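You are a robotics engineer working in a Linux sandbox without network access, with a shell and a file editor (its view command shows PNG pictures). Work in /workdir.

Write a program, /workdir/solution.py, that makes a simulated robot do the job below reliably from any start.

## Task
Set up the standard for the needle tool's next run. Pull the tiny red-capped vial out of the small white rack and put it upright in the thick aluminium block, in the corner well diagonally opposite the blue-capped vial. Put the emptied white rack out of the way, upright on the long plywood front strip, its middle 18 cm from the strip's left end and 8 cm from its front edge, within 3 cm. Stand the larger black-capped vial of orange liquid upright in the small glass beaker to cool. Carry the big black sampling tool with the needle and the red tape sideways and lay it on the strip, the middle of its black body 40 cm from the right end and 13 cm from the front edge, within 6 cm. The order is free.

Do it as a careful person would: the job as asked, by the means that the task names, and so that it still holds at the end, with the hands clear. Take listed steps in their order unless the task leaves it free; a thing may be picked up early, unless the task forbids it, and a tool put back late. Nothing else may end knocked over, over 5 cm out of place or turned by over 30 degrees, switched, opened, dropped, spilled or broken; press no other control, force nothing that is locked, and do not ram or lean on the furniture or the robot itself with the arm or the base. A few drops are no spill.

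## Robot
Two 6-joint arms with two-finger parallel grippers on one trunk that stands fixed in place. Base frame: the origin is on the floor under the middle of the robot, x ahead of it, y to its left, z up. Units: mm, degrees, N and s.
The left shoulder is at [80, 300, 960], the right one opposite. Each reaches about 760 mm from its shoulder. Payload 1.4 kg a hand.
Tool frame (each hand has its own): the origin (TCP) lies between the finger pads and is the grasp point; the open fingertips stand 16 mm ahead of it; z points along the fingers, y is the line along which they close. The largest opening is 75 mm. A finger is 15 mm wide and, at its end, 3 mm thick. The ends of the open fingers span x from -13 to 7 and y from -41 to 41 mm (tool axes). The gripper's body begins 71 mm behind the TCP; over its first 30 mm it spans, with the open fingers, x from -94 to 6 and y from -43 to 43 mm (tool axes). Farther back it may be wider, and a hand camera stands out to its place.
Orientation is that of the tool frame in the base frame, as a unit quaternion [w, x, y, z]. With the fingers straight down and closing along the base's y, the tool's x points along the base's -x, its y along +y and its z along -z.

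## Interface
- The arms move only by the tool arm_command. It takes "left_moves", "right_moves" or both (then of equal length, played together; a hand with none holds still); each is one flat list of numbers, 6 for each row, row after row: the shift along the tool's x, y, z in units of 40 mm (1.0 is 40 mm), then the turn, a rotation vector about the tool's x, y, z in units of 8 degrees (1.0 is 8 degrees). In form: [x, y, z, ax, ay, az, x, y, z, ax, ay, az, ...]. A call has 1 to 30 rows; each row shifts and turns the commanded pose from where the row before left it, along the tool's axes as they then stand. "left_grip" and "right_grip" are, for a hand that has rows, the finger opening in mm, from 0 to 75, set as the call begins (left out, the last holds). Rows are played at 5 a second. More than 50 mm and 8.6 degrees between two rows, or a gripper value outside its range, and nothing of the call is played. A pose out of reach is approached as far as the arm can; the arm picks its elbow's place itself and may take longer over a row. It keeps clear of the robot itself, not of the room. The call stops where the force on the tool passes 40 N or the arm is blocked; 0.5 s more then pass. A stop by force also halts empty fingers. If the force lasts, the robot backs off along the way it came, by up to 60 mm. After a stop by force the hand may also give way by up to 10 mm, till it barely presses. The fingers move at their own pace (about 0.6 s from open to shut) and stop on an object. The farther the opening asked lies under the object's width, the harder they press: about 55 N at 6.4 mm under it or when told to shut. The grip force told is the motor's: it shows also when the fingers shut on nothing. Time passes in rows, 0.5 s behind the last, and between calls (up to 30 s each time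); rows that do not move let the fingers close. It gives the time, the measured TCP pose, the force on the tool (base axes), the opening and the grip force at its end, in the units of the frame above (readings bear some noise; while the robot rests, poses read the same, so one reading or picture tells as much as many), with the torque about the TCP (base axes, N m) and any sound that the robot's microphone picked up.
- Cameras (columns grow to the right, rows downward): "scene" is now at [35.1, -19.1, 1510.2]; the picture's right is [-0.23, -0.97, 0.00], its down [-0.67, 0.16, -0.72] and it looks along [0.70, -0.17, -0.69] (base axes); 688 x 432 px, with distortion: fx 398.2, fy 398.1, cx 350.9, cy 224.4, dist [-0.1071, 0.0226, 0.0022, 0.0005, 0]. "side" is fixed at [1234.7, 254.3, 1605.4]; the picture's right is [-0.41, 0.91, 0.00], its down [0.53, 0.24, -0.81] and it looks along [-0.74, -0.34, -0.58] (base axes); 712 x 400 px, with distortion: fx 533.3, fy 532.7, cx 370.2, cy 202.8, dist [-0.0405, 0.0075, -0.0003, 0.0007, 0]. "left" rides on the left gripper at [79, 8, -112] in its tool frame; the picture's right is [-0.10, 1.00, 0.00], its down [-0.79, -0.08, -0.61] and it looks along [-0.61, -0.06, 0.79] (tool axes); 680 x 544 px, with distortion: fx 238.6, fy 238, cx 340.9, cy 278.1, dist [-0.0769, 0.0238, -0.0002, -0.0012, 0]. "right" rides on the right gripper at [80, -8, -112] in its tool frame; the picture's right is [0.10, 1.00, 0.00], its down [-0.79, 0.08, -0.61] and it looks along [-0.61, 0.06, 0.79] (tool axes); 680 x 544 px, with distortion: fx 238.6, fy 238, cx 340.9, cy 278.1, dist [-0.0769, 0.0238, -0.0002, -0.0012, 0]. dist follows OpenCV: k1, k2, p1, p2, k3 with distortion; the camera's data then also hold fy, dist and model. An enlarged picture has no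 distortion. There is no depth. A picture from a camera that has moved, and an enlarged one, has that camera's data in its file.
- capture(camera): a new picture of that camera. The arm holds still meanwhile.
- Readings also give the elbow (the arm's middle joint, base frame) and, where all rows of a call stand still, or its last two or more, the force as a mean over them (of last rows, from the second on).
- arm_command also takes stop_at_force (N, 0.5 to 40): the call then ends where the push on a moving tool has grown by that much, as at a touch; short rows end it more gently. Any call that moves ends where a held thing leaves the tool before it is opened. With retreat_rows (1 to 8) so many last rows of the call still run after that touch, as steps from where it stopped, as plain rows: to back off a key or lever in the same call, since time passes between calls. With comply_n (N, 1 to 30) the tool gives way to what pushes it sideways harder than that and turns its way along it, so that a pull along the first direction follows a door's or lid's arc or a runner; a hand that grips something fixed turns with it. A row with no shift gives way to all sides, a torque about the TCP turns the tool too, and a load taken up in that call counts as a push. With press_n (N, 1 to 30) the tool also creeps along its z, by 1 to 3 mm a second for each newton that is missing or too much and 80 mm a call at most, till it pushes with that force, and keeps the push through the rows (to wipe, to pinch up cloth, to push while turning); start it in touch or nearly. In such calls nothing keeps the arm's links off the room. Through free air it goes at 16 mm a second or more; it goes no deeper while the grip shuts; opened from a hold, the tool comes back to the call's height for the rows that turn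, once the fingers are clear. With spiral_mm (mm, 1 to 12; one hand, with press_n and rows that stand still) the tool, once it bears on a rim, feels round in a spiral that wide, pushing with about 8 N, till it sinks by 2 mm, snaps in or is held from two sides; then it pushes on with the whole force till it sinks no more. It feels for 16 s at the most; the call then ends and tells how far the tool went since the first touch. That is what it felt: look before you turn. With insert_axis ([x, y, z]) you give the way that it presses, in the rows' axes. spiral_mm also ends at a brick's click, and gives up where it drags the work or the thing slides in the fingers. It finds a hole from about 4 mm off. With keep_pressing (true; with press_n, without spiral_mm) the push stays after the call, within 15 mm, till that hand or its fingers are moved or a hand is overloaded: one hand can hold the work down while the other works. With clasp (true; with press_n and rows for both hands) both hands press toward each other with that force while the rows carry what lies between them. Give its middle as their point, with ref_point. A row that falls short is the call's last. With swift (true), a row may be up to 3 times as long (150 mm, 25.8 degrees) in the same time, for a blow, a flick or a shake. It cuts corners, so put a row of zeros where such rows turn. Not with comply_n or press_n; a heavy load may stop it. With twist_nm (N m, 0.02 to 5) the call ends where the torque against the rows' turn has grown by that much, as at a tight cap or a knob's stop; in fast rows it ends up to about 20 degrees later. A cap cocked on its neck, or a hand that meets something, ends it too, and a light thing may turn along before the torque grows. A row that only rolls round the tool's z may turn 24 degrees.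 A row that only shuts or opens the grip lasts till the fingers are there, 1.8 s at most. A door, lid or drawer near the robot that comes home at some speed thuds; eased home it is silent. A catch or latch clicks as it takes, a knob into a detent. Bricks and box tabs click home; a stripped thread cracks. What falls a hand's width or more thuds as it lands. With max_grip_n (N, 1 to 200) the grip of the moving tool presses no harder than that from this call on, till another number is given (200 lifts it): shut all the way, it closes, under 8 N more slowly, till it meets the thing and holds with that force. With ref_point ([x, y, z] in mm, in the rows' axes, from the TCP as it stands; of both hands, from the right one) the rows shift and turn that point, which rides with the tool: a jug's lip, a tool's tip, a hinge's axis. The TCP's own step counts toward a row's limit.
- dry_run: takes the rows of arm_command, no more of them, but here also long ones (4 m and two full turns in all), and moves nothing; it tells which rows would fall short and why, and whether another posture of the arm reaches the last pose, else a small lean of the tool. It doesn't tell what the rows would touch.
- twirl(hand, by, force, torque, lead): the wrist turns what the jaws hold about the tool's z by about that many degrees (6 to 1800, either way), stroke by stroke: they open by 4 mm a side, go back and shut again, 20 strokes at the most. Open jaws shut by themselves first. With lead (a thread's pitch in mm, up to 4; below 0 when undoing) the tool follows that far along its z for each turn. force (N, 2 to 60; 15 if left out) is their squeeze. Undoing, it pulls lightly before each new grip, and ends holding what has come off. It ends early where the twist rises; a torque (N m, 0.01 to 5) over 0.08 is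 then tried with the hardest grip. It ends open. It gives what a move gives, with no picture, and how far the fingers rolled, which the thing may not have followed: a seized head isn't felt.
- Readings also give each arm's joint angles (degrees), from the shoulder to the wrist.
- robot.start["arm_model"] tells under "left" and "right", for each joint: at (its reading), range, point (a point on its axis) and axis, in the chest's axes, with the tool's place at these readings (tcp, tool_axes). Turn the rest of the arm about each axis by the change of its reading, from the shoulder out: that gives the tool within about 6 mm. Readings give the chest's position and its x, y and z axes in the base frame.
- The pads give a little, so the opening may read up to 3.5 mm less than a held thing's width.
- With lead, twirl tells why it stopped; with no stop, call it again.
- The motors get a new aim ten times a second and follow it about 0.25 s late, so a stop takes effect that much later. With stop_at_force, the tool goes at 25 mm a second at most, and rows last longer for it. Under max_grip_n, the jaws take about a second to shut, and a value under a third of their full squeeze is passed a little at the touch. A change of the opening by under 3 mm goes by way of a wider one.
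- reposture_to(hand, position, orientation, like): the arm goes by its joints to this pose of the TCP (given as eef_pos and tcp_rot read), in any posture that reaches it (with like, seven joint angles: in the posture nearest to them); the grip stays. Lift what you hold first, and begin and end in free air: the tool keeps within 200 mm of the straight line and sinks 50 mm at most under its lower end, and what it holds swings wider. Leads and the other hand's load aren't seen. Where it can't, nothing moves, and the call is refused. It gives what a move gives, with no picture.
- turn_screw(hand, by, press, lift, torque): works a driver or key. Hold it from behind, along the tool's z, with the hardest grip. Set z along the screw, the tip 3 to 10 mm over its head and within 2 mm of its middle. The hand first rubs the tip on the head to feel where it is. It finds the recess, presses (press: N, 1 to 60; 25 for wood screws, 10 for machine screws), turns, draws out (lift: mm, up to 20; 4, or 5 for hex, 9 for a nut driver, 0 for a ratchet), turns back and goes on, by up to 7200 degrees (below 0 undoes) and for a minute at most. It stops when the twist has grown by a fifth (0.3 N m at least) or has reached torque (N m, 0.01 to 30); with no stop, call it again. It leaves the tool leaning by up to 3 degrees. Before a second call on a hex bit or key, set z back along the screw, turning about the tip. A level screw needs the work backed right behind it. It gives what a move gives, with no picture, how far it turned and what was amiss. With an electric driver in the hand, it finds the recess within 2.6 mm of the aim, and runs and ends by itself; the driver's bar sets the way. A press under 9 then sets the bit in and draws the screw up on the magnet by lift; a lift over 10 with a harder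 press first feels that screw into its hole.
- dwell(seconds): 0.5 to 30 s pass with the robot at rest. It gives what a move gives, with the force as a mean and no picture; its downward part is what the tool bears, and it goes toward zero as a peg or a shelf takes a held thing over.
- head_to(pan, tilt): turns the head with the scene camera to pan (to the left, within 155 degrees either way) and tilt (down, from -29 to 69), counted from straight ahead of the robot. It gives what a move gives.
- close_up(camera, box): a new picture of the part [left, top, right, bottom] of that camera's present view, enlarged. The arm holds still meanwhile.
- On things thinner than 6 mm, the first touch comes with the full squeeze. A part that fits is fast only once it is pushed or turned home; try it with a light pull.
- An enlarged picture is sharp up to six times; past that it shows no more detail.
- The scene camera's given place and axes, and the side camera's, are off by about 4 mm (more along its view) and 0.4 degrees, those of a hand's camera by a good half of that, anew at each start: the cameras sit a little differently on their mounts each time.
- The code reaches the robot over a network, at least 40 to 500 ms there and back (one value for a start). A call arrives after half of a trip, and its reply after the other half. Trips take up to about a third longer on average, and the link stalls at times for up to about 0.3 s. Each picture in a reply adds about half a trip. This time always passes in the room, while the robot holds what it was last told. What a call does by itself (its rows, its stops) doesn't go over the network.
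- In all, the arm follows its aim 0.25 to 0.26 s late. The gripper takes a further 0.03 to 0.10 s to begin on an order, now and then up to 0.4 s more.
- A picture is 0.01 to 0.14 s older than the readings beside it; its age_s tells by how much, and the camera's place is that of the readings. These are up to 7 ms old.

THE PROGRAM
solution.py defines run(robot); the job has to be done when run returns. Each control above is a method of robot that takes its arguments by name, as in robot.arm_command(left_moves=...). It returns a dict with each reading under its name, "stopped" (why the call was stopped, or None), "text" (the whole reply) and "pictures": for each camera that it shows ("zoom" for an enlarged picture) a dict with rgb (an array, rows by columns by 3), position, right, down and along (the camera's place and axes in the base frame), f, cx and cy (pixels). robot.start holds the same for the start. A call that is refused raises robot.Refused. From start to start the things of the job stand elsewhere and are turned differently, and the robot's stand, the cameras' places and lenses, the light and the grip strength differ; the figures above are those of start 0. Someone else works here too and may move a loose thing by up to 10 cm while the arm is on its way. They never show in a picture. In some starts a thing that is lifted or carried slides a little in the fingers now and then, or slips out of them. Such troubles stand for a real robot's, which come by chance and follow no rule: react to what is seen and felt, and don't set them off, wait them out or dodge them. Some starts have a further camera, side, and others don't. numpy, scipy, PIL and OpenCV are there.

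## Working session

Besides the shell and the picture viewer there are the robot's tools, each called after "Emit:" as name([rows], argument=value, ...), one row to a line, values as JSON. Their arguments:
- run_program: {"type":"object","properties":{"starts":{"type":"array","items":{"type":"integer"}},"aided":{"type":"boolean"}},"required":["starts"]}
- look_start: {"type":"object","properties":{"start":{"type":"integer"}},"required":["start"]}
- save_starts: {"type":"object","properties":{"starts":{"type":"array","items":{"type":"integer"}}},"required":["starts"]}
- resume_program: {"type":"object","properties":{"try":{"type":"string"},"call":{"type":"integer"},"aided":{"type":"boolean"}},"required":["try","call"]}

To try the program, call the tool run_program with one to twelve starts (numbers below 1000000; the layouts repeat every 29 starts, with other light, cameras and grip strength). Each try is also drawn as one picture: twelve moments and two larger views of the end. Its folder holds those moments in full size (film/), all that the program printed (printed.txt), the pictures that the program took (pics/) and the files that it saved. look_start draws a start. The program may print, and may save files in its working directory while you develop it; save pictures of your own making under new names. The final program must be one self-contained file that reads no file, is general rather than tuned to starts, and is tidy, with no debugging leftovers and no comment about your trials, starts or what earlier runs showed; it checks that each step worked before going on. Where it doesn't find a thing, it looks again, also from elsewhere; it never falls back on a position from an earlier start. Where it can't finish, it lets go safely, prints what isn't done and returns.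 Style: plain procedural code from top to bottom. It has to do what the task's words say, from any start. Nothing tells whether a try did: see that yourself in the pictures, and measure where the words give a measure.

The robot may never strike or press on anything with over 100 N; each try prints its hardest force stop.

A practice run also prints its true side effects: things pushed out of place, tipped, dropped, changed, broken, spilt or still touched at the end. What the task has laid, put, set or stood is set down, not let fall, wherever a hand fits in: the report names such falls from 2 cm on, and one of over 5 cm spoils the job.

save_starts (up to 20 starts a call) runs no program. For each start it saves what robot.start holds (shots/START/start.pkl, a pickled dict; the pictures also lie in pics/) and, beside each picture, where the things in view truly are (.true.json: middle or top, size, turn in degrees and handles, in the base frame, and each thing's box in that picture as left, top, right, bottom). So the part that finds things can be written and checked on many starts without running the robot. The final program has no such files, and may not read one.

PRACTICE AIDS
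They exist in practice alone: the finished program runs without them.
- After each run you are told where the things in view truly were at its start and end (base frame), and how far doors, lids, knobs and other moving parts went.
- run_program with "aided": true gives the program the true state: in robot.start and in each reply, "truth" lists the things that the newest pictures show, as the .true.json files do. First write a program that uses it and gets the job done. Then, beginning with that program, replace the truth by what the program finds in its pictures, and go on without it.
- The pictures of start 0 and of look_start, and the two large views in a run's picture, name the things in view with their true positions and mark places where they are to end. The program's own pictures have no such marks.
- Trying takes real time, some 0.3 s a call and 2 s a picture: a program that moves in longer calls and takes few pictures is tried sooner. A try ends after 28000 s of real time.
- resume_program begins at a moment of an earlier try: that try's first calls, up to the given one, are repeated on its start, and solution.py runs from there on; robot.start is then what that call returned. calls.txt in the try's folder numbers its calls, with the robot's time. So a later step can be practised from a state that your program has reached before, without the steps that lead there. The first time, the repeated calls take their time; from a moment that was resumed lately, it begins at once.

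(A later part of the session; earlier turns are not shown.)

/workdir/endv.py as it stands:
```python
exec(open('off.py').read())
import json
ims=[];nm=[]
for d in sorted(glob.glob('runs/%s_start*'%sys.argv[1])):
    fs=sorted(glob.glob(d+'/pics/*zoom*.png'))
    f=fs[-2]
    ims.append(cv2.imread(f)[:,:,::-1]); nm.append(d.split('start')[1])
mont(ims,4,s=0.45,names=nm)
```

Emit:
run_program(starts=[186,187,188,189,190,191,193,194,195,196,197,198])

```text
start 186: the program ran to its end; ended at 332 s after 165 calls; force stops 0; side effects: none; picture: runs/051_start186/film.png
truly, at the start (base frame, mm): red-capped standard vial middle [511.0, 279.0, 926.0], turned -90.0 degrees; front right well of the vial block top [623.0, 45.0, 926.0], turned -90.0 degrees; reaction vial middle [530.0, 170.0, 942.0], turned -90.0 degrees; small beaker middle [519.0, -12.0, 944.0], turned 176.0 degrees; white vial rack middle [547.0, 261.0, 915.0], turned -90.0 degrees; plywood front strip top [621.0, -135.0, 907.0], turned -90.0 degrees; needle sampling tool middle [631.0, -273.0, 948.0], turned -11.0 degrees; syringe plunger middle [589.0, -213.0, 931.0], slid to 0.0 (shut 0.0, open 30.0); solvent vial middle [625.0, -214.0, 961.0], turned -11.0 degrees; solvent vial cap middle [627.0, -208.0, 961.0], turned -11.0 degrees; solvent vial middle [677.0, -224.0, 961.0], turned -11.0 degrees; solvent vial cap middle [679.0, -218.0, 961.0], turned -11.0 degrees; vial cap middle [511.0, 279.0, 942.0], turned -90.0 degrees; lab wipe cloth middle [653.0, 698.0, 872.0]
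truly, at the end (base frame, mm): red-capped standard vial middle [623.0, 45.0, 942.0], turned -111.0 degrees; front right well of the vial block top [623.0, 45.0, 926.0], turned -90.0 degrees; reaction vial middle [522.0, -16.0, 946.0], turned -109.0 degrees; small beaker middle [519.0, -12.0, 944.0], turned 176.0 degrees; white vial rack middle [570.0, 319.0, 915.0], turned -90.0 degrees; plywood front strip top [621.0, -135.0, 907.0], turned -90.0 degrees; needle sampling tool middle [598.0, -399.0, 948.0], turned -1.0 degrees; syringe plunger middle [546.0, -347.0, 931.0], slid to 0.0 (shut 0.0, open 30.0); solvent vial middle [582.0, -342.0, 961.0], turned -1.0 degrees
truly, parts that move: syringe plunger slides from 0 (shut) to 30 (open) mm: 0 at the start, 0 to 0 on the way, 0 at the end
All is done.

start 187: the program ran to its end; ended at 323 s after 161 calls; force stops 0; side effects: none; picture: runs/051_start187/film.png
truly, at the start (base frame, mm): front right well of the vial block top [623.0, 45.0, 926.0], turned -90.0 degrees; reaction vial middle [530.0, 170.0, 942.0], turned -90.0 degrees; small beaker middle [522.0, 86.0, 944.0], turned -178.0 degrees; white vial rack middle [711.0, 211.0, 915.0], turned -90.0 degrees; plywood front strip top [621.0, -135.0, 907.0], turned -90.0 degrees; needle sampling tool middle [646.0, -307.0, 948.0], turned -4.0 degrees; reaction vial cap middle [530.0, 170.0, 975.0], turned -90.0 degrees; syringe plunger middle [597.0, -252.0, 931.0], slid to 0.0 (shut 0.0, open 30.0); solvent vial middle [634.0, -249.0, 961.0], turned -4.0 degrees; solvent vial cap middle [634.0, -243.0, 961.0], turned -4.0 degrees; solvent vial middle [687.0, -253.0, 961.0], turned -4.0 degrees; solvent vial cap middle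 [687.0, -247.0, 961.0], turned -4.0 degrees; sample vial middle [677.0, 135.0, 942.0], turned -90.0 degrees; aluminum vial block middle [650.0, 90.0, 927.0], turned -90.0 degrees; vial cap middle [677.0, 135.0, 958.0], turned -90.0 degrees
truly, at the end (base frame, mm): red-capped standard vial middle [623.0, 45.0, 942.0], turned -127.0 degrees; front right well of the vial block top [623.0, 45.0, 926.0], turned -90.0 degrees; reaction vial middle [522.0, 85.0, 946.0], turned -100.0 degrees; small beaker middle [522.0, 86.0, 944.0], turned -178.0 degrees; white vial rack middle [566.0, 325.0, 915.0], turned -90.0 degrees; plywood front strip top [621.0, -135.0, 907.0], turned -90.0 degrees; needle sampling tool middle [590.0, -405.0, 948.0], turned 0.0 degrees; syringe plunger middle [538.0, -353.0, 931.0], slid to 0.0 (shut 0.0, open 30.0); solvent vial middle [576.0, -348.0, 961.0], turned 0.0 degrees
truly, parts that move: syringe plunger slides from 0 (shut) to 30 (open) mm: 0 at the start, 0 to 0 on the way, 0 at the end; hotplate power switch turns from -12 (shut) to 12 (open) degrees: 12 at the start, 12 to 12 on the way, 12 at the end; heat knob turns from 0 (shut) to 270 (open) degrees: 0 at the start, 0 to 0 on the way, 0 at the end; stir knob turns from 0 (shut) to 270 (open) degrees: 0 at the start, 0 to 0 on the way, 0 at the end
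All is done.

start 188: the program ran to its end; ended at 446 s after 208 calls; force stops 0; side effects: none; picture: runs/051_start188/film.png
truly, at the start (base frame, mm): red-capped standard vial middle [617.0, 426.0, 926.0], turned -90.0 degrees; front right well of the vial block top [673.0, 95.0, 926.0], turned -90.0 degrees; reaction vial middle [580.0, 220.0, 942.0], turned -90.0 degrees; small beaker middle [584.0, 111.0, 944.0], turned -66.0 degrees; white vial rack middle [653.0, 408.0, 915.0], turned -90.0 degrees; plywood front strip top [671.0, -85.0, 907.0], turned -90.0 degrees; needle sampling tool middle [683.0, -182.0, 948.0], turned -11.0 degrees; syringe plunger middle [642.0, -121.0, 931.0], slid to 0.0 (shut 0.0, open 30.0); solvent vial middle [678.0, -123.0, 961.0], turned -11.0 degrees; solvent vial cap middle [679.0, -117.0, 961.0], turned -11.0 degrees; solvent vial middle [730.0, -133.0, 961.0], turned -11.0 degrees; vial cap middle [617.0, 426.0, 942.0], turned -90.0 degrees; solvent vial cap middle [731.0, -127.0, 961.0], turned -11.0 degrees
truly, at the end (base frame, mm): red-capped standard vial middle [673.0, 95.0, 942.0], turned -138.0 degrees; front right well of the vial block top [673.0, 95.0, 926.0], turned -90.0 degrees; reaction vial middle [587.0, 111.0, 946.0], turned -100.0 degrees; small beaker middle [584.0, 111.0, 944.0], turned -66.0 degrees; white vial rack middle [620.0, 371.0, 915.0], turned -90.0 degrees; plywood front strip top [671.0, -85.0, 907.0], turned -90.0 degrees; needle sampling tool middle [647.0, -345.0, 948.0], turned 0.0 degrees
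truly, parts that move: syringe plunger slides from 0 (shut) to 30 (open) mm: 0 at the start, 0 to 0 on the way, 0 at the end; heat knob turns from 0 (shut) to 270 (open) degrees: 0 at the start, 0 to 0 on the way, 0 at the end; hotplate power switch turns from -12 (shut) to 12 (open) degrees: 12 at the start, 12 to 12 on the way, 12 at the end
All is done.

start 189: the program ran to its end; ended at 379 s after 177 calls; force stops 0; side effects: none; picture: runs/051_start189/film.png
truly, at the start (base frame, mm): red-capped standard vial middle [644.0, 380.0, 926.0], turned -90.0 degrees; front right well of the vial block top [673.0, 45.0, 926.0], turned -90.0 degrees; reaction vial middle [580.0, 170.0, 942.0], turned -90.0 degrees; small beaker middle [569.0, 57.0, 944.0], turned -33.0 degrees; white vial rack middle [680.0, 362.0, 915.0], turned -90.0 degrees; needle sampling tool middle [707.0, -237.0, 948.0], turned 19.0 degrees; syringe plunger middle [641.0, -205.0, 931.0], slid to 0.0 (shut 0.0, open 30.0); solvent vial middle [673.0, -189.0, 961.0], turned 19.0 degrees; solvent vial cap middle [671.0, -183.0, 961.0], turned 19.0 degrees; solvent vial middle [724.0, -172.0, 961.0], turned 19.0 degrees; solvent vial cap middle [722.0, -166.0, 961.0], turned 19.0 degrees; vial cap middle [644.0, 380.0, 942.0], turned -90.0 degrees; lab wipe cloth middle [703.0, 698.0, 872.0]
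truly, at the end (base frame, mm): red-capped standard vial middle [674.0, 45.0, 942.0], turned -130.0 degrees; front right well of the vial block top [673.0, 45.0, 926.0], turned -90.0 degrees; reaction vial middle [573.0, 51.0, 946.0], turned -102.0 degrees; small beaker middle [569.0, 57.0, 944.0], turned -33.0 degrees; white vial rack middle [619.0, 320.0, 915.0], turned -90.0 degrees; plywood front strip top [671.0, -135.0, 907.0], turned -90.0 degrees; needle sampling tool middle [649.0, -400.0, 948.0], turned 0.0 degrees
truly, parts that move: syringe plunger slides from 0 (shut) to 30 (open) mm: 0 at the start, 0 to 0 on the way, 0 at the end; chromatograph power switch turns from -12 (shut) to 12 (open) degrees: 12 at the start, 12 to 12 on the way, 12 at the end; heat knob turns from 0 (shut) to 270 (open) degrees: 0 at the start, 0 to 0 on the way, 0 at the end; hotplate power switch turns from -12 (shut) to 12 (open) degrees: 12 at the start, 12 to 12 on the way, 12 at the end
All is done.

start 190: the program ran to its end; ended at 330 s after 162 calls; force stops 0; side effects: none; picture: runs/051_start190/film.png
truly, at the start (base frame, mm): red-capped standard vial middle [550.0, 406.0, 926.0], turned -90.0 degrees; front right well of the vial block top [573.0, 95.0, 926.0], turned -90.0 degrees; reaction vial middle [480.0, 220.0, 942.0], turned -90.0 degrees; small beaker middle [470.0, 47.0, 944.0], turned 126.0 degrees; white vial rack middle [586.0, 388.0, 915.0], turned -90.0 degrees; plywood front strip top [571.0, -85.0, 907.0], turned -90.0 degrees; needle sampling tool middle [560.0, -200.0, 948.0], turned 180.0 degrees; solvent vial cap middle [523.0, -263.0, 961.0], turned 180.0 degrees; solvent vial middle [523.0, -257.0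, 961.0], turned 180.0 degrees; solvent vial cap middle [576.0, -263.0, 961.0], turned 180.0 degrees; solvent vial middle [576.0, -257.0, 961.0], turned 180.0 degrees; syringe plunger middle [612.0, -252.0, 931.0], slid to 0.0 (shut 0.0, open 30.0); vial cap middle [550.0, 406.0, 942.0], turned -90.0 degrees; lab wipe cloth middle [603.0, 748.0, 872.0]; reaction vial cap middle [480.0, 220.0, 975.0], turned -90.0 degrees
truly, at the end (base frame, mm): front right well of the vial block top [573.0, 95.0, 926.0], turned -90.0 degrees; reaction vial middle [474.0, 46.0, 946.0], turned -111.0 degrees; small beaker middle [470.0, 47.0, 944.0], turned 126.0 degrees; white vial rack middle [519.0, 369.0, 915.0], turned -90.0 degrees; plywood front strip top [571.0, -85.0, 907.0], turned -90.0 degrees; needle sampling tool middle [589.0, -297.0, 948.0], turned -179.0 degrees; solvent vial cap middle [552.0, -360.0, 961.0], turned -179.0 degrees; solvent vial middle [552.0, -354.0, 961.0], turned -179.0 degrees; solvent vial cap middle [605.0, -360.0, 961.0], turned -180.0 degrees
truly, parts that move: syringe plunger slides from 0 (shut) to 30 (open) mm: 0 at the start, 0 to 0 on the way, 0 at the end; hotplate power switch turns from -12 (shut) to 12 (open) degrees: 12 at the start, 12 to 12 on the way, 12 at the end; heat knob turns from 0 (shut) to 270 (open) degrees: 0 at the start, 0 to 0 on the way, 0 at the end; stir knob turns from 0 (shut) to 270 (open) degrees: 0 at the start, 0 to 0 on the way, 0 at the end; chromatograph power switch turns from -12 (shut) to 12 (open) degrees: 12 at the start, 12 to 12 on the way, 12 at the end
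Trouble with putting the emptied rack away: the rack is not where it was.
All is done.

start 191: the program ran to its end; ended at 320 s after 163 calls; force stops 0; side effects: none; picture: runs/051_start191/film.png
truly, at the start (base frame, mm): red-capped standard vial middle [665.0, 335.0, 926.0], turned -90.0 degrees; front right well of the vial block top [623.0, 95.0, 926.0], turned -90.0 degrees; reaction vial middle [530.0, 220.0, 942.0], turned -90.0 degrees; small beaker middle [548.0, 70.0, 944.0], turned 146.0 degrees; white vial rack middle [701.0, 317.0, 915.0], turned -90.0 degrees; needle sampling tool middle [584.0, -189.0, 948.0], turned -1.0 degrees; syringe plunger middle [532.0, -137.0, 931.0], slid to 0.0 (shut 0.0, open 30.0); solvent vial middle [568.0, -132.0, 961.0], turned -1.0 degrees; solvent vial cap middle [568.0, -126.0, 961.0], turned -1.0 degrees; solvent vial middle [621.0, -133.0, 961.0], turned -1.0 degrees; solvent vial cap middle [621.0, -126.0, 961.0], turned -1.0 degrees; lab wipe cloth middle [653.0, 748.0, 872.0]; reaction vial cap middle [530.0, 220.0, 975.0], turned -90.0 degrees
truly, at the end (base frame, mm): front right well of the vial block top [623.0, 95.0, 926.0], turned -90.0 degrees; reaction vial middle [549.0, 66.0, 946.0], turned -106.0 degrees; small beaker middle [548.0, 70.0, 944.0], turned 146.0 degrees; white vial rack middle [572.0, 374.0, 915.0], turned -89.0 degrees; plywood front strip top [621.0, -85.0, 907.0], turned -90.0 degrees; needle sampling tool middle [596.0, -346.0, 948.0], turned 0.0 degrees
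truly, parts that move: syringe plunger slides from 0 (shut) to 30 (open) mm: 0 at the start, 0 to 0 on the way, 0 at the end; heat knob turns from 0 (shut) to 270 (open) degrees: 0 at the start, 0 to 0 on the way, 0 at the end; hotplate power switch turns from -12 (shut) to 12 (open) degrees: 12 at the start, 12 to 12 on the way, 12 at the end; stir knob turns from 0 (shut) to 270 (open) degrees: 0 at the start, 0 to 0 on the way, 0 at the end; chromatograph power switch turns from -12 (shut) to 12 (open) degrees: 12 at the start, 12 to 12 on the way, 12 at the end
All is done.

start 193: the program ran to its end; ended at 438 s after 197 calls; force stops 0; side effects: none; picture: runs/051_start193/film.png
truly, at the start (base frame, mm): red-capped standard vial middle [570.0, 461.0, 926.0], turned -90.0 degrees; front right well of the vial block top [623.0, 145.0, 926.0], turned -90.0 degrees; reaction vial middle [530.0, 270.0, 942.0], turned -90.0 degrees; small beaker middle [526.0, 153.0, 944.0], turned -70.0 degrees; white vial rack middle [606.0, 443.0, 915.0], turned -90.0 degrees; plywood front strip top [621.0, -35.0, 907.0], turned -90.0 degrees; needle sampling tool middle [624.0, -122.0, 948.0], turned 8.0 degrees; syringe plunger middle [565.0, -78.0, 931.0], slid to 0.0 (shut 0.0, open 30.0); solvent vial middle [600.0, -68.0, 961.0], turned 8.0 degrees; solvent vial cap middle [599.0, -62.0, 961.0], turned 8.0 degrees; solvent vial middle [653.0, -61.0, 961.0], turned 8.0 degrees; vial cap middle [570.0, 461.0, 942.0], turned -90.0 degrees; solvent vial cap middle [652.0, -54.0, 961.0], turned 8.0 degrees; reaction vial cap middle [530.0, 270.0, 975.0], turned -90.0 degrees
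truly, at the end (base frame, mm): red-capped standard vial middle [624.0, 145.0, 942.0], turned -139.0 degrees; front right well of the vial block top [623.0, 145.0, 926.0], turned -90.0 degrees; reaction vial middle [529.0, 151.0, 946.0], turned -103.0 degrees; small beaker middle [526.0, 153.0, 944.0], turned -70.0 degrees; white vial rack middle [571.0, 419.0, 915.0], turned -89.0 degrees; plywood front strip top [621.0, -35.0, 907.0], turned -90.0 degrees; needle sampling tool middle [599.0, -296.0, 948.0], turned -1.0 degrees
truly, parts that move: syringe plunger slides from 0 (shut) to 30 (open) mm: 0 at the start, 0 to 0 on the way, 0 at the end; hotplate power switch turns from -12 (shut) to 12 (open) degrees: 12 at the start, 12 to 12 on the way, 12 at the end; heat knob turns from 0 (shut) to 270 (open) degrees: 0 at the start, 0 to 0 on the way, 0 at the end
Trouble with laying the sampling tool aside: stopped in row 12 (right hand): the held thing left the tool; the commanded pose is now the measured one.
All is done.

start 194: the program ran to its end; ended at 389 s after 167 calls; force stops 0; side effects: none; picture: runs/051_start194/film.png
truly, at the start (base frame, mm): red-capped standard vial middle [606.0, 371.0, 926.0], turned -90.0 degrees; front right well of the vial block top [573.0, 45.0, 926.0], turned -90.0 degrees; reaction vial middle [480.0, 170.0, 942.0], turned -90.0 degrees; small beaker middle [470.0, 31.0, 944.0], turned 86.0 degrees; white vial rack middle [642.0, 353.0, 915.0], turned -90.0 degrees; plywood front strip top [571.0, -135.0, 907.0], turned -90.0 degrees; needle sampling tool middle [593.0, -235.0, 948.0], turned 168.0 degrees; reaction vial cap middle [480.0, 170.0, 975.0], turned -90.0 degrees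; solvent vial cap middle [544.0, -289.0, 961.0], turned 168.0 degrees; solvent vial middle [545.0, -282.0, 961.0], turned 168.0 degrees; solvent vial cap middle [595.0, -300.0, 961.0], turned 168.0 degrees; solvent vial middle [597.0, -294.0, 961.0], turned 168.0 degrees; vial cap middle [606.0, 371.0, 942.0], turned -90.0 degrees; syringe plunger middle [633.0, -297.0, 931.0], slid to 0.0 (shut 0.0, open 30.0); aluminum vial block middle [600.0, 90.0, 927.0], turned -90.0 degrees; sample vial middle [627.0, 135.0, 942.0], turned -90.0 degrees
truly, at the end (base frame, mm): front right well of the vial block top [573.0, 45.0, 926.0], turned -90.0 degrees; reaction vial middle [469.0, 29.0, 946.0], turned -106.0 degrees; small beaker middle [470.0, 31.0, 944.0], turned 86.0 degrees; white vial rack middle [524.0, 323.0, 915.0], turned -90.0 degrees; plywood front strip top [571.0, -135.0, 907.0], turned -90.0 degrees; needle sampling tool middle [586.0, -352.0, 948.0], turned 180.0 degrees; solvent vial cap middle [548.0, -414.0, 961.0], turned 180.0 degrees; solvent vial middle [548.0, -408.0, 961.0], turned 180.0 degrees; solvent vial cap middle [601.0, -415.0, 961.0], turned 180.0 degrees; solvent vial middle [601.0, -408.0, 961.0], turned 180.0 degrees; lab wipe cloth middle [603.0, 698.0, 872.0]
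truly, parts that move: syringe plunger slides from 0 (shut) to 30 (open) mm: 0 at the start, 0 to 0 on the way, 0 at the end; hotplate power switch turns from -12 (shut) to 12 (open) degrees: 12 at the start, 12 to 12 on the way, 12 at the end; chromatograph power switch turns from -12 (shut) to 12 (open) degrees: 12 at the start, 12 to 12 on the way, 12 at the end; heat knob turns from 0 (shut) to 270 (open) degrees: 0 at the start, 0 to 0 on the way, 0 at the end; purge key slides from 0 (shut) to 2 (open) mm: -0 at the start, -0 to -0 on the way, -0 at the end
All is done.

start 195: the program ran to its end; ended at 295 s after 156 calls; force stops 0; side effects: none; picture: runs/051_start195/film.png
truly, at the start (base frame, mm): red-capped standard vial middle [475.0, 342.0, 926.0], turned -90.0 degrees; front right well of the vial block top [573.0, 95.0, 926.0], turned -90.0 degrees; reaction vial middle [480.0, 220.0, 942.0], turned -90.0 degrees; small beaker middle [509.0, 98.0, 944.0], turned 72.0 degrees; white vial rack middle [511.0, 324.0, 915.0], turned -90.0 degrees; plywood front strip top [571.0, -85.0, 907.0], turned -90.0 degrees; needle sampling tool middle [553.0, -209.0, 948.0], turned 170.0 degrees; solvent vial cap middle [506.0, -265.0, 961.0], turned 170.0 degrees; solvent vial middle [507.0, -258.0, 961.0], turned 170.0 degrees; solvent vial cap middle [558.0, -274.0, 961.0], turned 170.0 degrees; solvent vial middle [559.0, -268.0, 961.0], turned 170.0 degrees; syringe plunger middle [596.0, -269.0, 931.0], slid to 0.0 (shut 0.0, open 30.0); vial cap middle [475.0, 342.0, 942.0], turned -90.0 degrees; lab wipe cloth middle [603.0, 748.0, 872.0]; reaction vial cap middle [480.0, 220.0, 975.0], turned -90.0 degrees
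truly, at the end (base frame, mm): red-capped standard vial middle [574.0, 95.0, 942.0], turned -130.0 degrees; front right well of the vial block top [573.0, 95.0, 926.0], turned -90.0 degrees; reaction vial middle [508.0, 97.0, 946.0], turned -103.0 degrees; small beaker middle [509.0, 98.0, 944.0], turned 73.0 degrees; white vial rack middle [521.0, 370.0, 915.0], turned -90.0 degrees; plywood front strip top [571.0, -85.0, 907.0], turned -90.0 degrees; needle sampling tool middle [589.0, -303.0, 948.0], turned 179.0 degrees; solvent vial cap middle [551.0, -366.0, 961.0], turned 179.0 degrees; solvent vial middle [551.0, -359.0, 961.0], turned 179.0 degrees; solvent vial cap middle [604.0, -366.0, 961.0], turned 179.0 degrees
truly, parts that move: syringe plunger slides from 0 (shut) to 30 (open) mm: 0 at the start, 0 to 0 on the way, -0 at the end; hotplate power switch turns from -12 (shut) to 12 (open) degrees: 12 at the start, 12 to 12 on the way, 12 at the end; stir knob turns from 0 (shut) to 270 (open) degrees: 0 at the start, 0 to 0 on the way, 0 at the end
All is done.

start 196: the program ran to its end; ended at 396 s after 189 calls; force stops 0; side effects: none; picture: runs/051_start196/film.png
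truly, at the start (base frame, mm): red-capped standard vial middle [650.0, 479.0, 926.0], turned -90.0 degrees; front right well of the vial block top [623.0, 145.0, 926.0], turned -90.0 degrees; reaction vial middle [530.0, 270.0, 942.0], turned -90.0 degrees; small beaker middle [519.0, 153.0, 944.0], turned 15.0 degrees; white vial rack middle [686.0, 461.0, 915.0], turned -90.0 degrees; plywood front strip top [621.0, -35.0, 907.0], turned -90.0 degrees; needle sampling tool middle [658.0, -157.0, 948.0], turned 10.0 degrees; syringe plunger middle [597.0, -116.0, 931.0], slid to 0.0 (shut 0.0, open 30.0); solvent vial middle [632.0, -104.0, 961.0], turned 10.0 degrees; solvent vial cap middle [631.0, -98.0, 961.0], turned 10.0 degrees; solvent vial middle [684.0, -95.0, 961.0], turned 10.0 degrees; solvent vial cap middle [683.0, -88.0, 961.0], turned 10.0 degrees; reaction vial cap middle [530.0, 270.0, 975.0], turned -90.0 degrees; lab wipe cloth middle [653.0, 798.0, 872.0]
truly, at the end (base frame, mm): front right well of the vial block top [623.0, 145.0, 926.0], turned -90.0 degrees; reaction vial middle [524.0, 150.0, 946.0], turned -104.0 degrees; small beaker middle [519.0, 153.0, 944.0], turned 15.0 degrees; white vial rack middle [578.0, 418.0, 915.0], turned -90.0 degrees; plywood front strip top [621.0, -35.0, 907.0], turned -90.0 degrees; needle sampling tool middle [592.0, -295.0, 948.0], turned 0.0 degrees
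truly, parts that move: syringe plunger slides from 0 (shut) to 30 (open) mm: 0 at the start, 0 to 0 on the way, 0 at the end; hotplate power switch turns from -12 (shut) to 12 (open) degrees: 12 at the start, 12 to 12 on the way, 12 at the end; chromatograph power switch turns from -12 (shut) to 12 (open) degrees: 12 at the start, 12 to 12 on the way, 12 at the end; heat knob turns from 0 (shut) to 270 (open) degrees: 0 at the start, 0 to 0 on the way, 0 at the end; purge key slides from 0 (shut) to 2 (open) mm: -0 at the start, -0 to -0 on the way, -0 at the end; run key slides from 0 (shut) to 2 (open) mm: -0 at the start, -0 to -0 on the way, -0 at the end; stir knob turns from 0 (shut) to 270 (open) degrees: 0 at the start, 0 to 0 on the way, 0 at the end
Trouble with putting the emptied rack away: the rack is not where it was.
All is done.

start 197: the program ran to its end; ended at 406 s after 189 calls; force stops 0; side effects: none; picture: runs/051_start197/film.png
truly, at the start (base frame, mm): red-capped standard vial middle [686.0, 367.0, 926.0], turned -90.0 degrees; front right well of the vial block top [623.0, 95.0, 926.0], turned -90.0 degrees; reaction vial middle [530.0, 220.0, 942.0], turned -90.0 degrees; small beaker middle [545.0, 148.0, 944.0], turned -98.0 degrees; white vial rack middle [722.0, 349.0, 915.0], turned -90.0 degrees; plywood front strip top [621.0, -85.0, 907.0], turned -90.0 degrees; needle sampling tool middle [610.0, -154.0, 948.0], turned 177.0 degrees; solvent vial cap middle [570.0, -215.0, 961.0], turned 177.0 degrees; solvent vial middle [570.0, -209.0, 961.0], turned 177.0 degrees; solvent vial cap middle [623.0, -218.0, 961.0], turned 177.0 degrees; solvent vial middle [623.0, -211.0, 961.0], turned 177.0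 degrees; syringe plunger middle [660.0, -208.0, 931.0], slid to 0.0 (shut 0.0, open 30.0); lab wipe cloth middle [653.0, 748.0, 872.0]
truly, at the end (base frame, mm): front right well of the vial block top [623.0, 95.0, 926.0], turned -90.0 degrees; reaction vial middle [548.0, 147.0, 946.0], turned -69.0 degrees; small beaker middle [545.0, 148.0, 944.0], turned -98.0 degrees; white vial rack middle [570.0, 370.0, 915.0], turned -90.0 degrees; plywood front strip top [621.0, -85.0, 907.0], turned -90.0 degrees; needle sampling tool middle [636.0, -293.0, 948.0], turned -180.0 degrees; solvent vial cap middle [598.0, -357.0, 961.0], turned -180.0 degrees
truly, parts that move: syringe plunger slides from 0 (shut) to 30 (open) mm: 0 at the start, 0 to 0 on the way, -0 at the end; hotplate power switch turns from -12 (shut) to 12 (open) degrees: 12 at the start, 12 to 12 on the way, 12 at the end; heat knob turns from 0 (shut) to 270 (open) degrees: 0 at the start, 0 to 0 on the way, 0 at the end; chromatograph power switch turns from -12 (shut) to 12 (open) degrees: 12 at the start, 12 to 12 on the way, 12 at the end; stir knob turns from 0 (shut) to 270 (open) degrees: 0 at the start, 0 to 0 on the way, 0 at the end
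Trouble with laying the sampling tool aside: stopped in row 11 (right hand): the held thing left the tool; the commanded pose is now the measured one.
All is done.

start 198: the program ran to its end; ended at 366 s after 191 calls; force stops 0; side effects: none; picture: runs/051_start198/film.png
truly, at the start (base frame, mm): red-capped standard vial middle [578.0, 305.0, 926.0], turned -90.0 degrees; front right well of the vial block top [573.0, 95.0, 926.0], turned -90.0 degrees; reaction vial middle [480.0, 220.0, 942.0], turned -90.0 degrees; small beaker middle [503.0, 133.0, 944.0], turned 46.0 degrees; white vial rack middle [614.0, 287.0, 915.0], turned -90.0 degrees; plywood front strip top [571.0, -85.0, 907.0], turned -90.0 degrees; needle sampling tool middle [567.0, -152.0, 948.0], turned -176.0 degrees; reaction vial cap middle [480.0, 220.0, 975.0], turned -90.0 degrees; solvent vial cap middle [534.0, -217.0, 961.0], turned -176.0 degrees; solvent vial middle [534.0, -211.0, 961.0], turned -176.0 degrees; vial cap middle [578.0, 305.0, 942.0], turned -90.0 degrees; solvent vial cap middle [587.0, -214.0, 961.0], turned -176.0 degrees; solvent vial middle [587.0, -207.0, 961.0], turned -176.0 degrees; syringe plunger middle [622.0, -200.0, 931.0], slid to 0.0 (shut 0.0, open 30.0); aluminum vial block middle [600.0, 140.0, 927.0], turned -90.0 degrees; sample vial middle [627.0, 185.0, 942.0], turned -90.0 degrees
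truly, at the end (base frame, mm): red-capped standard vial middle [574.0, 95.0, 942.0], turned -116.0 degrees; front right well of the vial block top [573.0, 95.0, 926.0], turned -90.0 degrees; reaction vial middle [503.0, 130.0, 946.0], turned -101.0 degrees; small beaker middle [503.0, 133.0, 944.0], turned 45.0 degrees; white vial rack middle [521.0, 369.0, 915.0], turned -90.0 degrees; plywood front strip top [571.0, -85.0, 907.0], turned -90.0 degrees; needle sampling tool middle [586.0, -299.0, 948.0], turned 180.0 degrees; solvent vial cap middle [548.0, -361.0, 961.0], turned 179.0 degrees; solvent vial middle [548.0, -355.0, 961.0], turned 179.0 degrees; solvent vial cap middle [601.0, -364.0, 961.0], turned 180.0 degrees
truly, parts that move: syringe plunger slides from 0 (shut) to 30 (open) mm: 0 at the start, 0 to 0.1 on the way, 0 at the end; hotplate power switch turns from -12 (shut) to 12 (open) degrees: 12 at the start, 12 to 12 on the way, 12 at the end; heat knob turns from 0 (shut) to 270 (open) degrees: 0 at the start, 0 to 0 on the way, 0 at the end; stir knob turns from 0 (shut) to 270 (open) degrees: 0 at the start, 0 to 0 on the way, 0 at the end
Trouble with putting the emptied rack away: stopped in row 16 (left hand): the held thing left the tool; the commanded pose is now the measured one.
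Trouble with laying the sampling tool aside: stopped in row 18 (right hand): the held thing left the tool; the commanded pose is now the measured one.
All is done.
```

```bash
cd /workdir && python endv.py 051 && python - <<'E'
import numpy as np
# start: strip centre, rack end, tool end (x, y, yaw)
R={186:((621,-135),(570,319),(598,-399,-1)),187:((621,-135),(566,325),(590,-405,0)),188:((671,-85),(620,371),(647,-345,0)),
189:((671,-135),(619,320),(649,-400,0)),190:((571,-85),(519,369),(589,-297,-179)),191:((621,-85),(572,374),(596,-346,0)),
193:((621,-35),(571,419),(599,-296,-1)),194:((571,-135),(524,323),(586,-352,180)),195:((571,-85),(521,370),(589,-303,179)),
196:((621,-35),(578,418),(592,-295,0)),197:((621,-85),(570,370),(636,-293,180)),198:((571,-85),(521,369),(586,-299,180))}
for s,(c,r,t) in R.items():
    c=np.array(c,float)
    rg=c+[520-571,370+85]; tg=c+[570-571,-325+85]
    print(s,'rack off %.0f'%np.linalg.norm(r-rg),' tool reported middle off %.0f'%np.linalg.norm(np.array(t[:2])-tg))
E
grep -n -i -E "debug|start [0-9]|trial|open\(|imwrite|truth" solution.py; cmp solution.py runs/051_start198/solution.py && echo "same file as run"
```

```text
186 rack off 1  tool reported middle off 33
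187 rack off 6  tool reported middle off 42
188 rack off 1  tool reported middle off 30
189 rack off 1  tool reported middle off 33
190 rack off 1  tool reported middle off 34
191 rack off 4  tool reported middle off 32
193 rack off 1  tool reported middle off 30
194 rack off 5  tool reported middle off 28
195 rack off 1  tool reported middle off 29
196 rack off 8  tool reported middle off 34
197 rack off 0  tool reported middle off 36
198 rack off 1  tool reported middle off 31
646:            trial = values.copy()
647:            trial[free] += change
648:            gaps = ((project(view, place(points, trial) - trial[3] * UP) - pixels) * normals).sum(1)
same file as run
```

View /workdir/runs/051_start198/film.png

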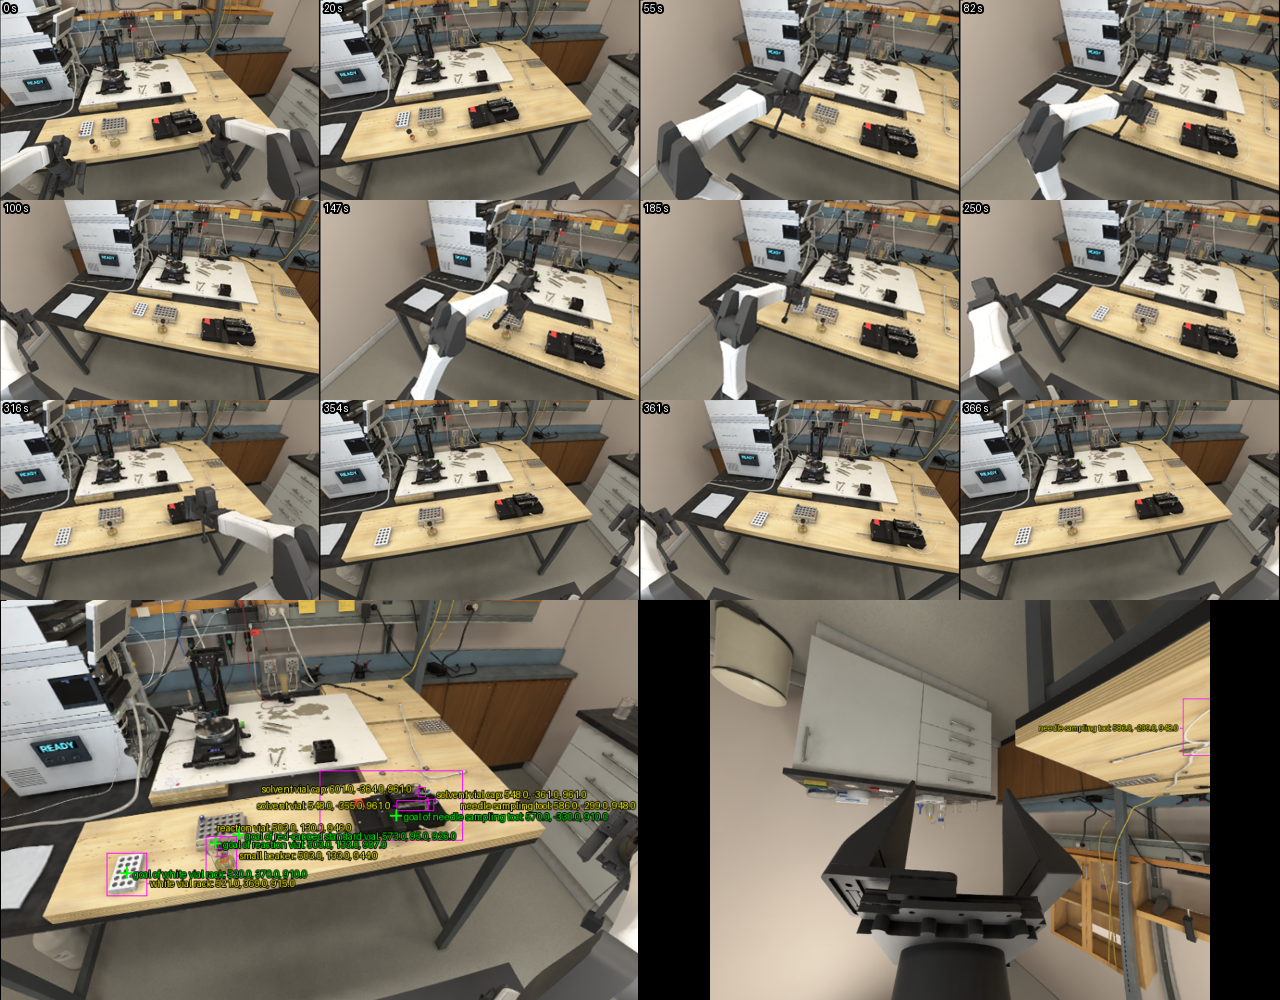

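View /tmp/m.png

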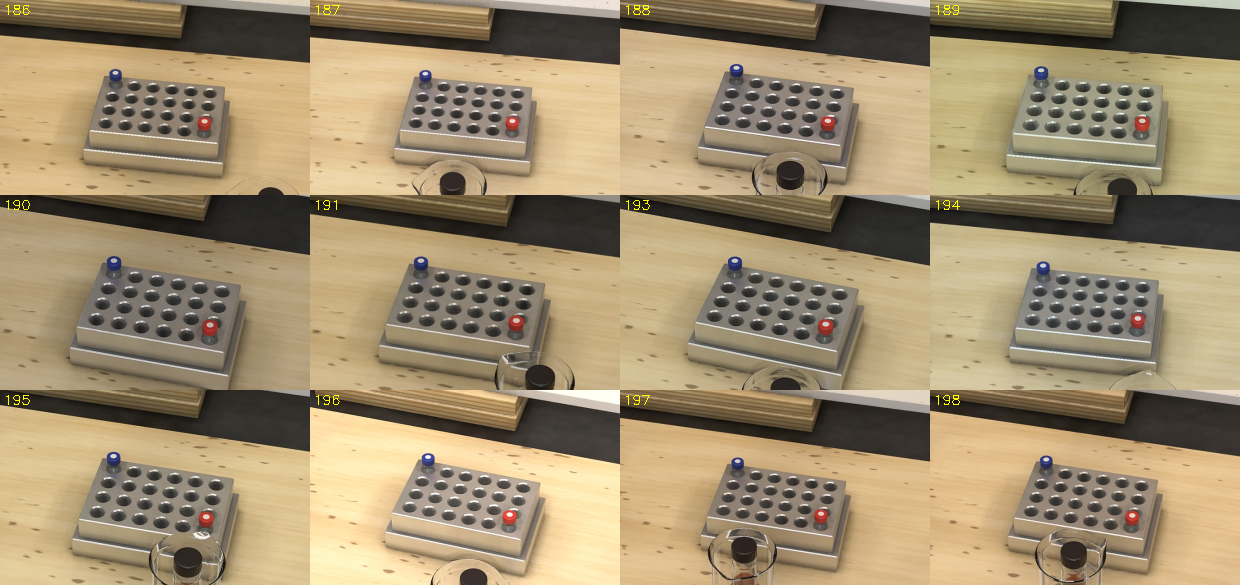

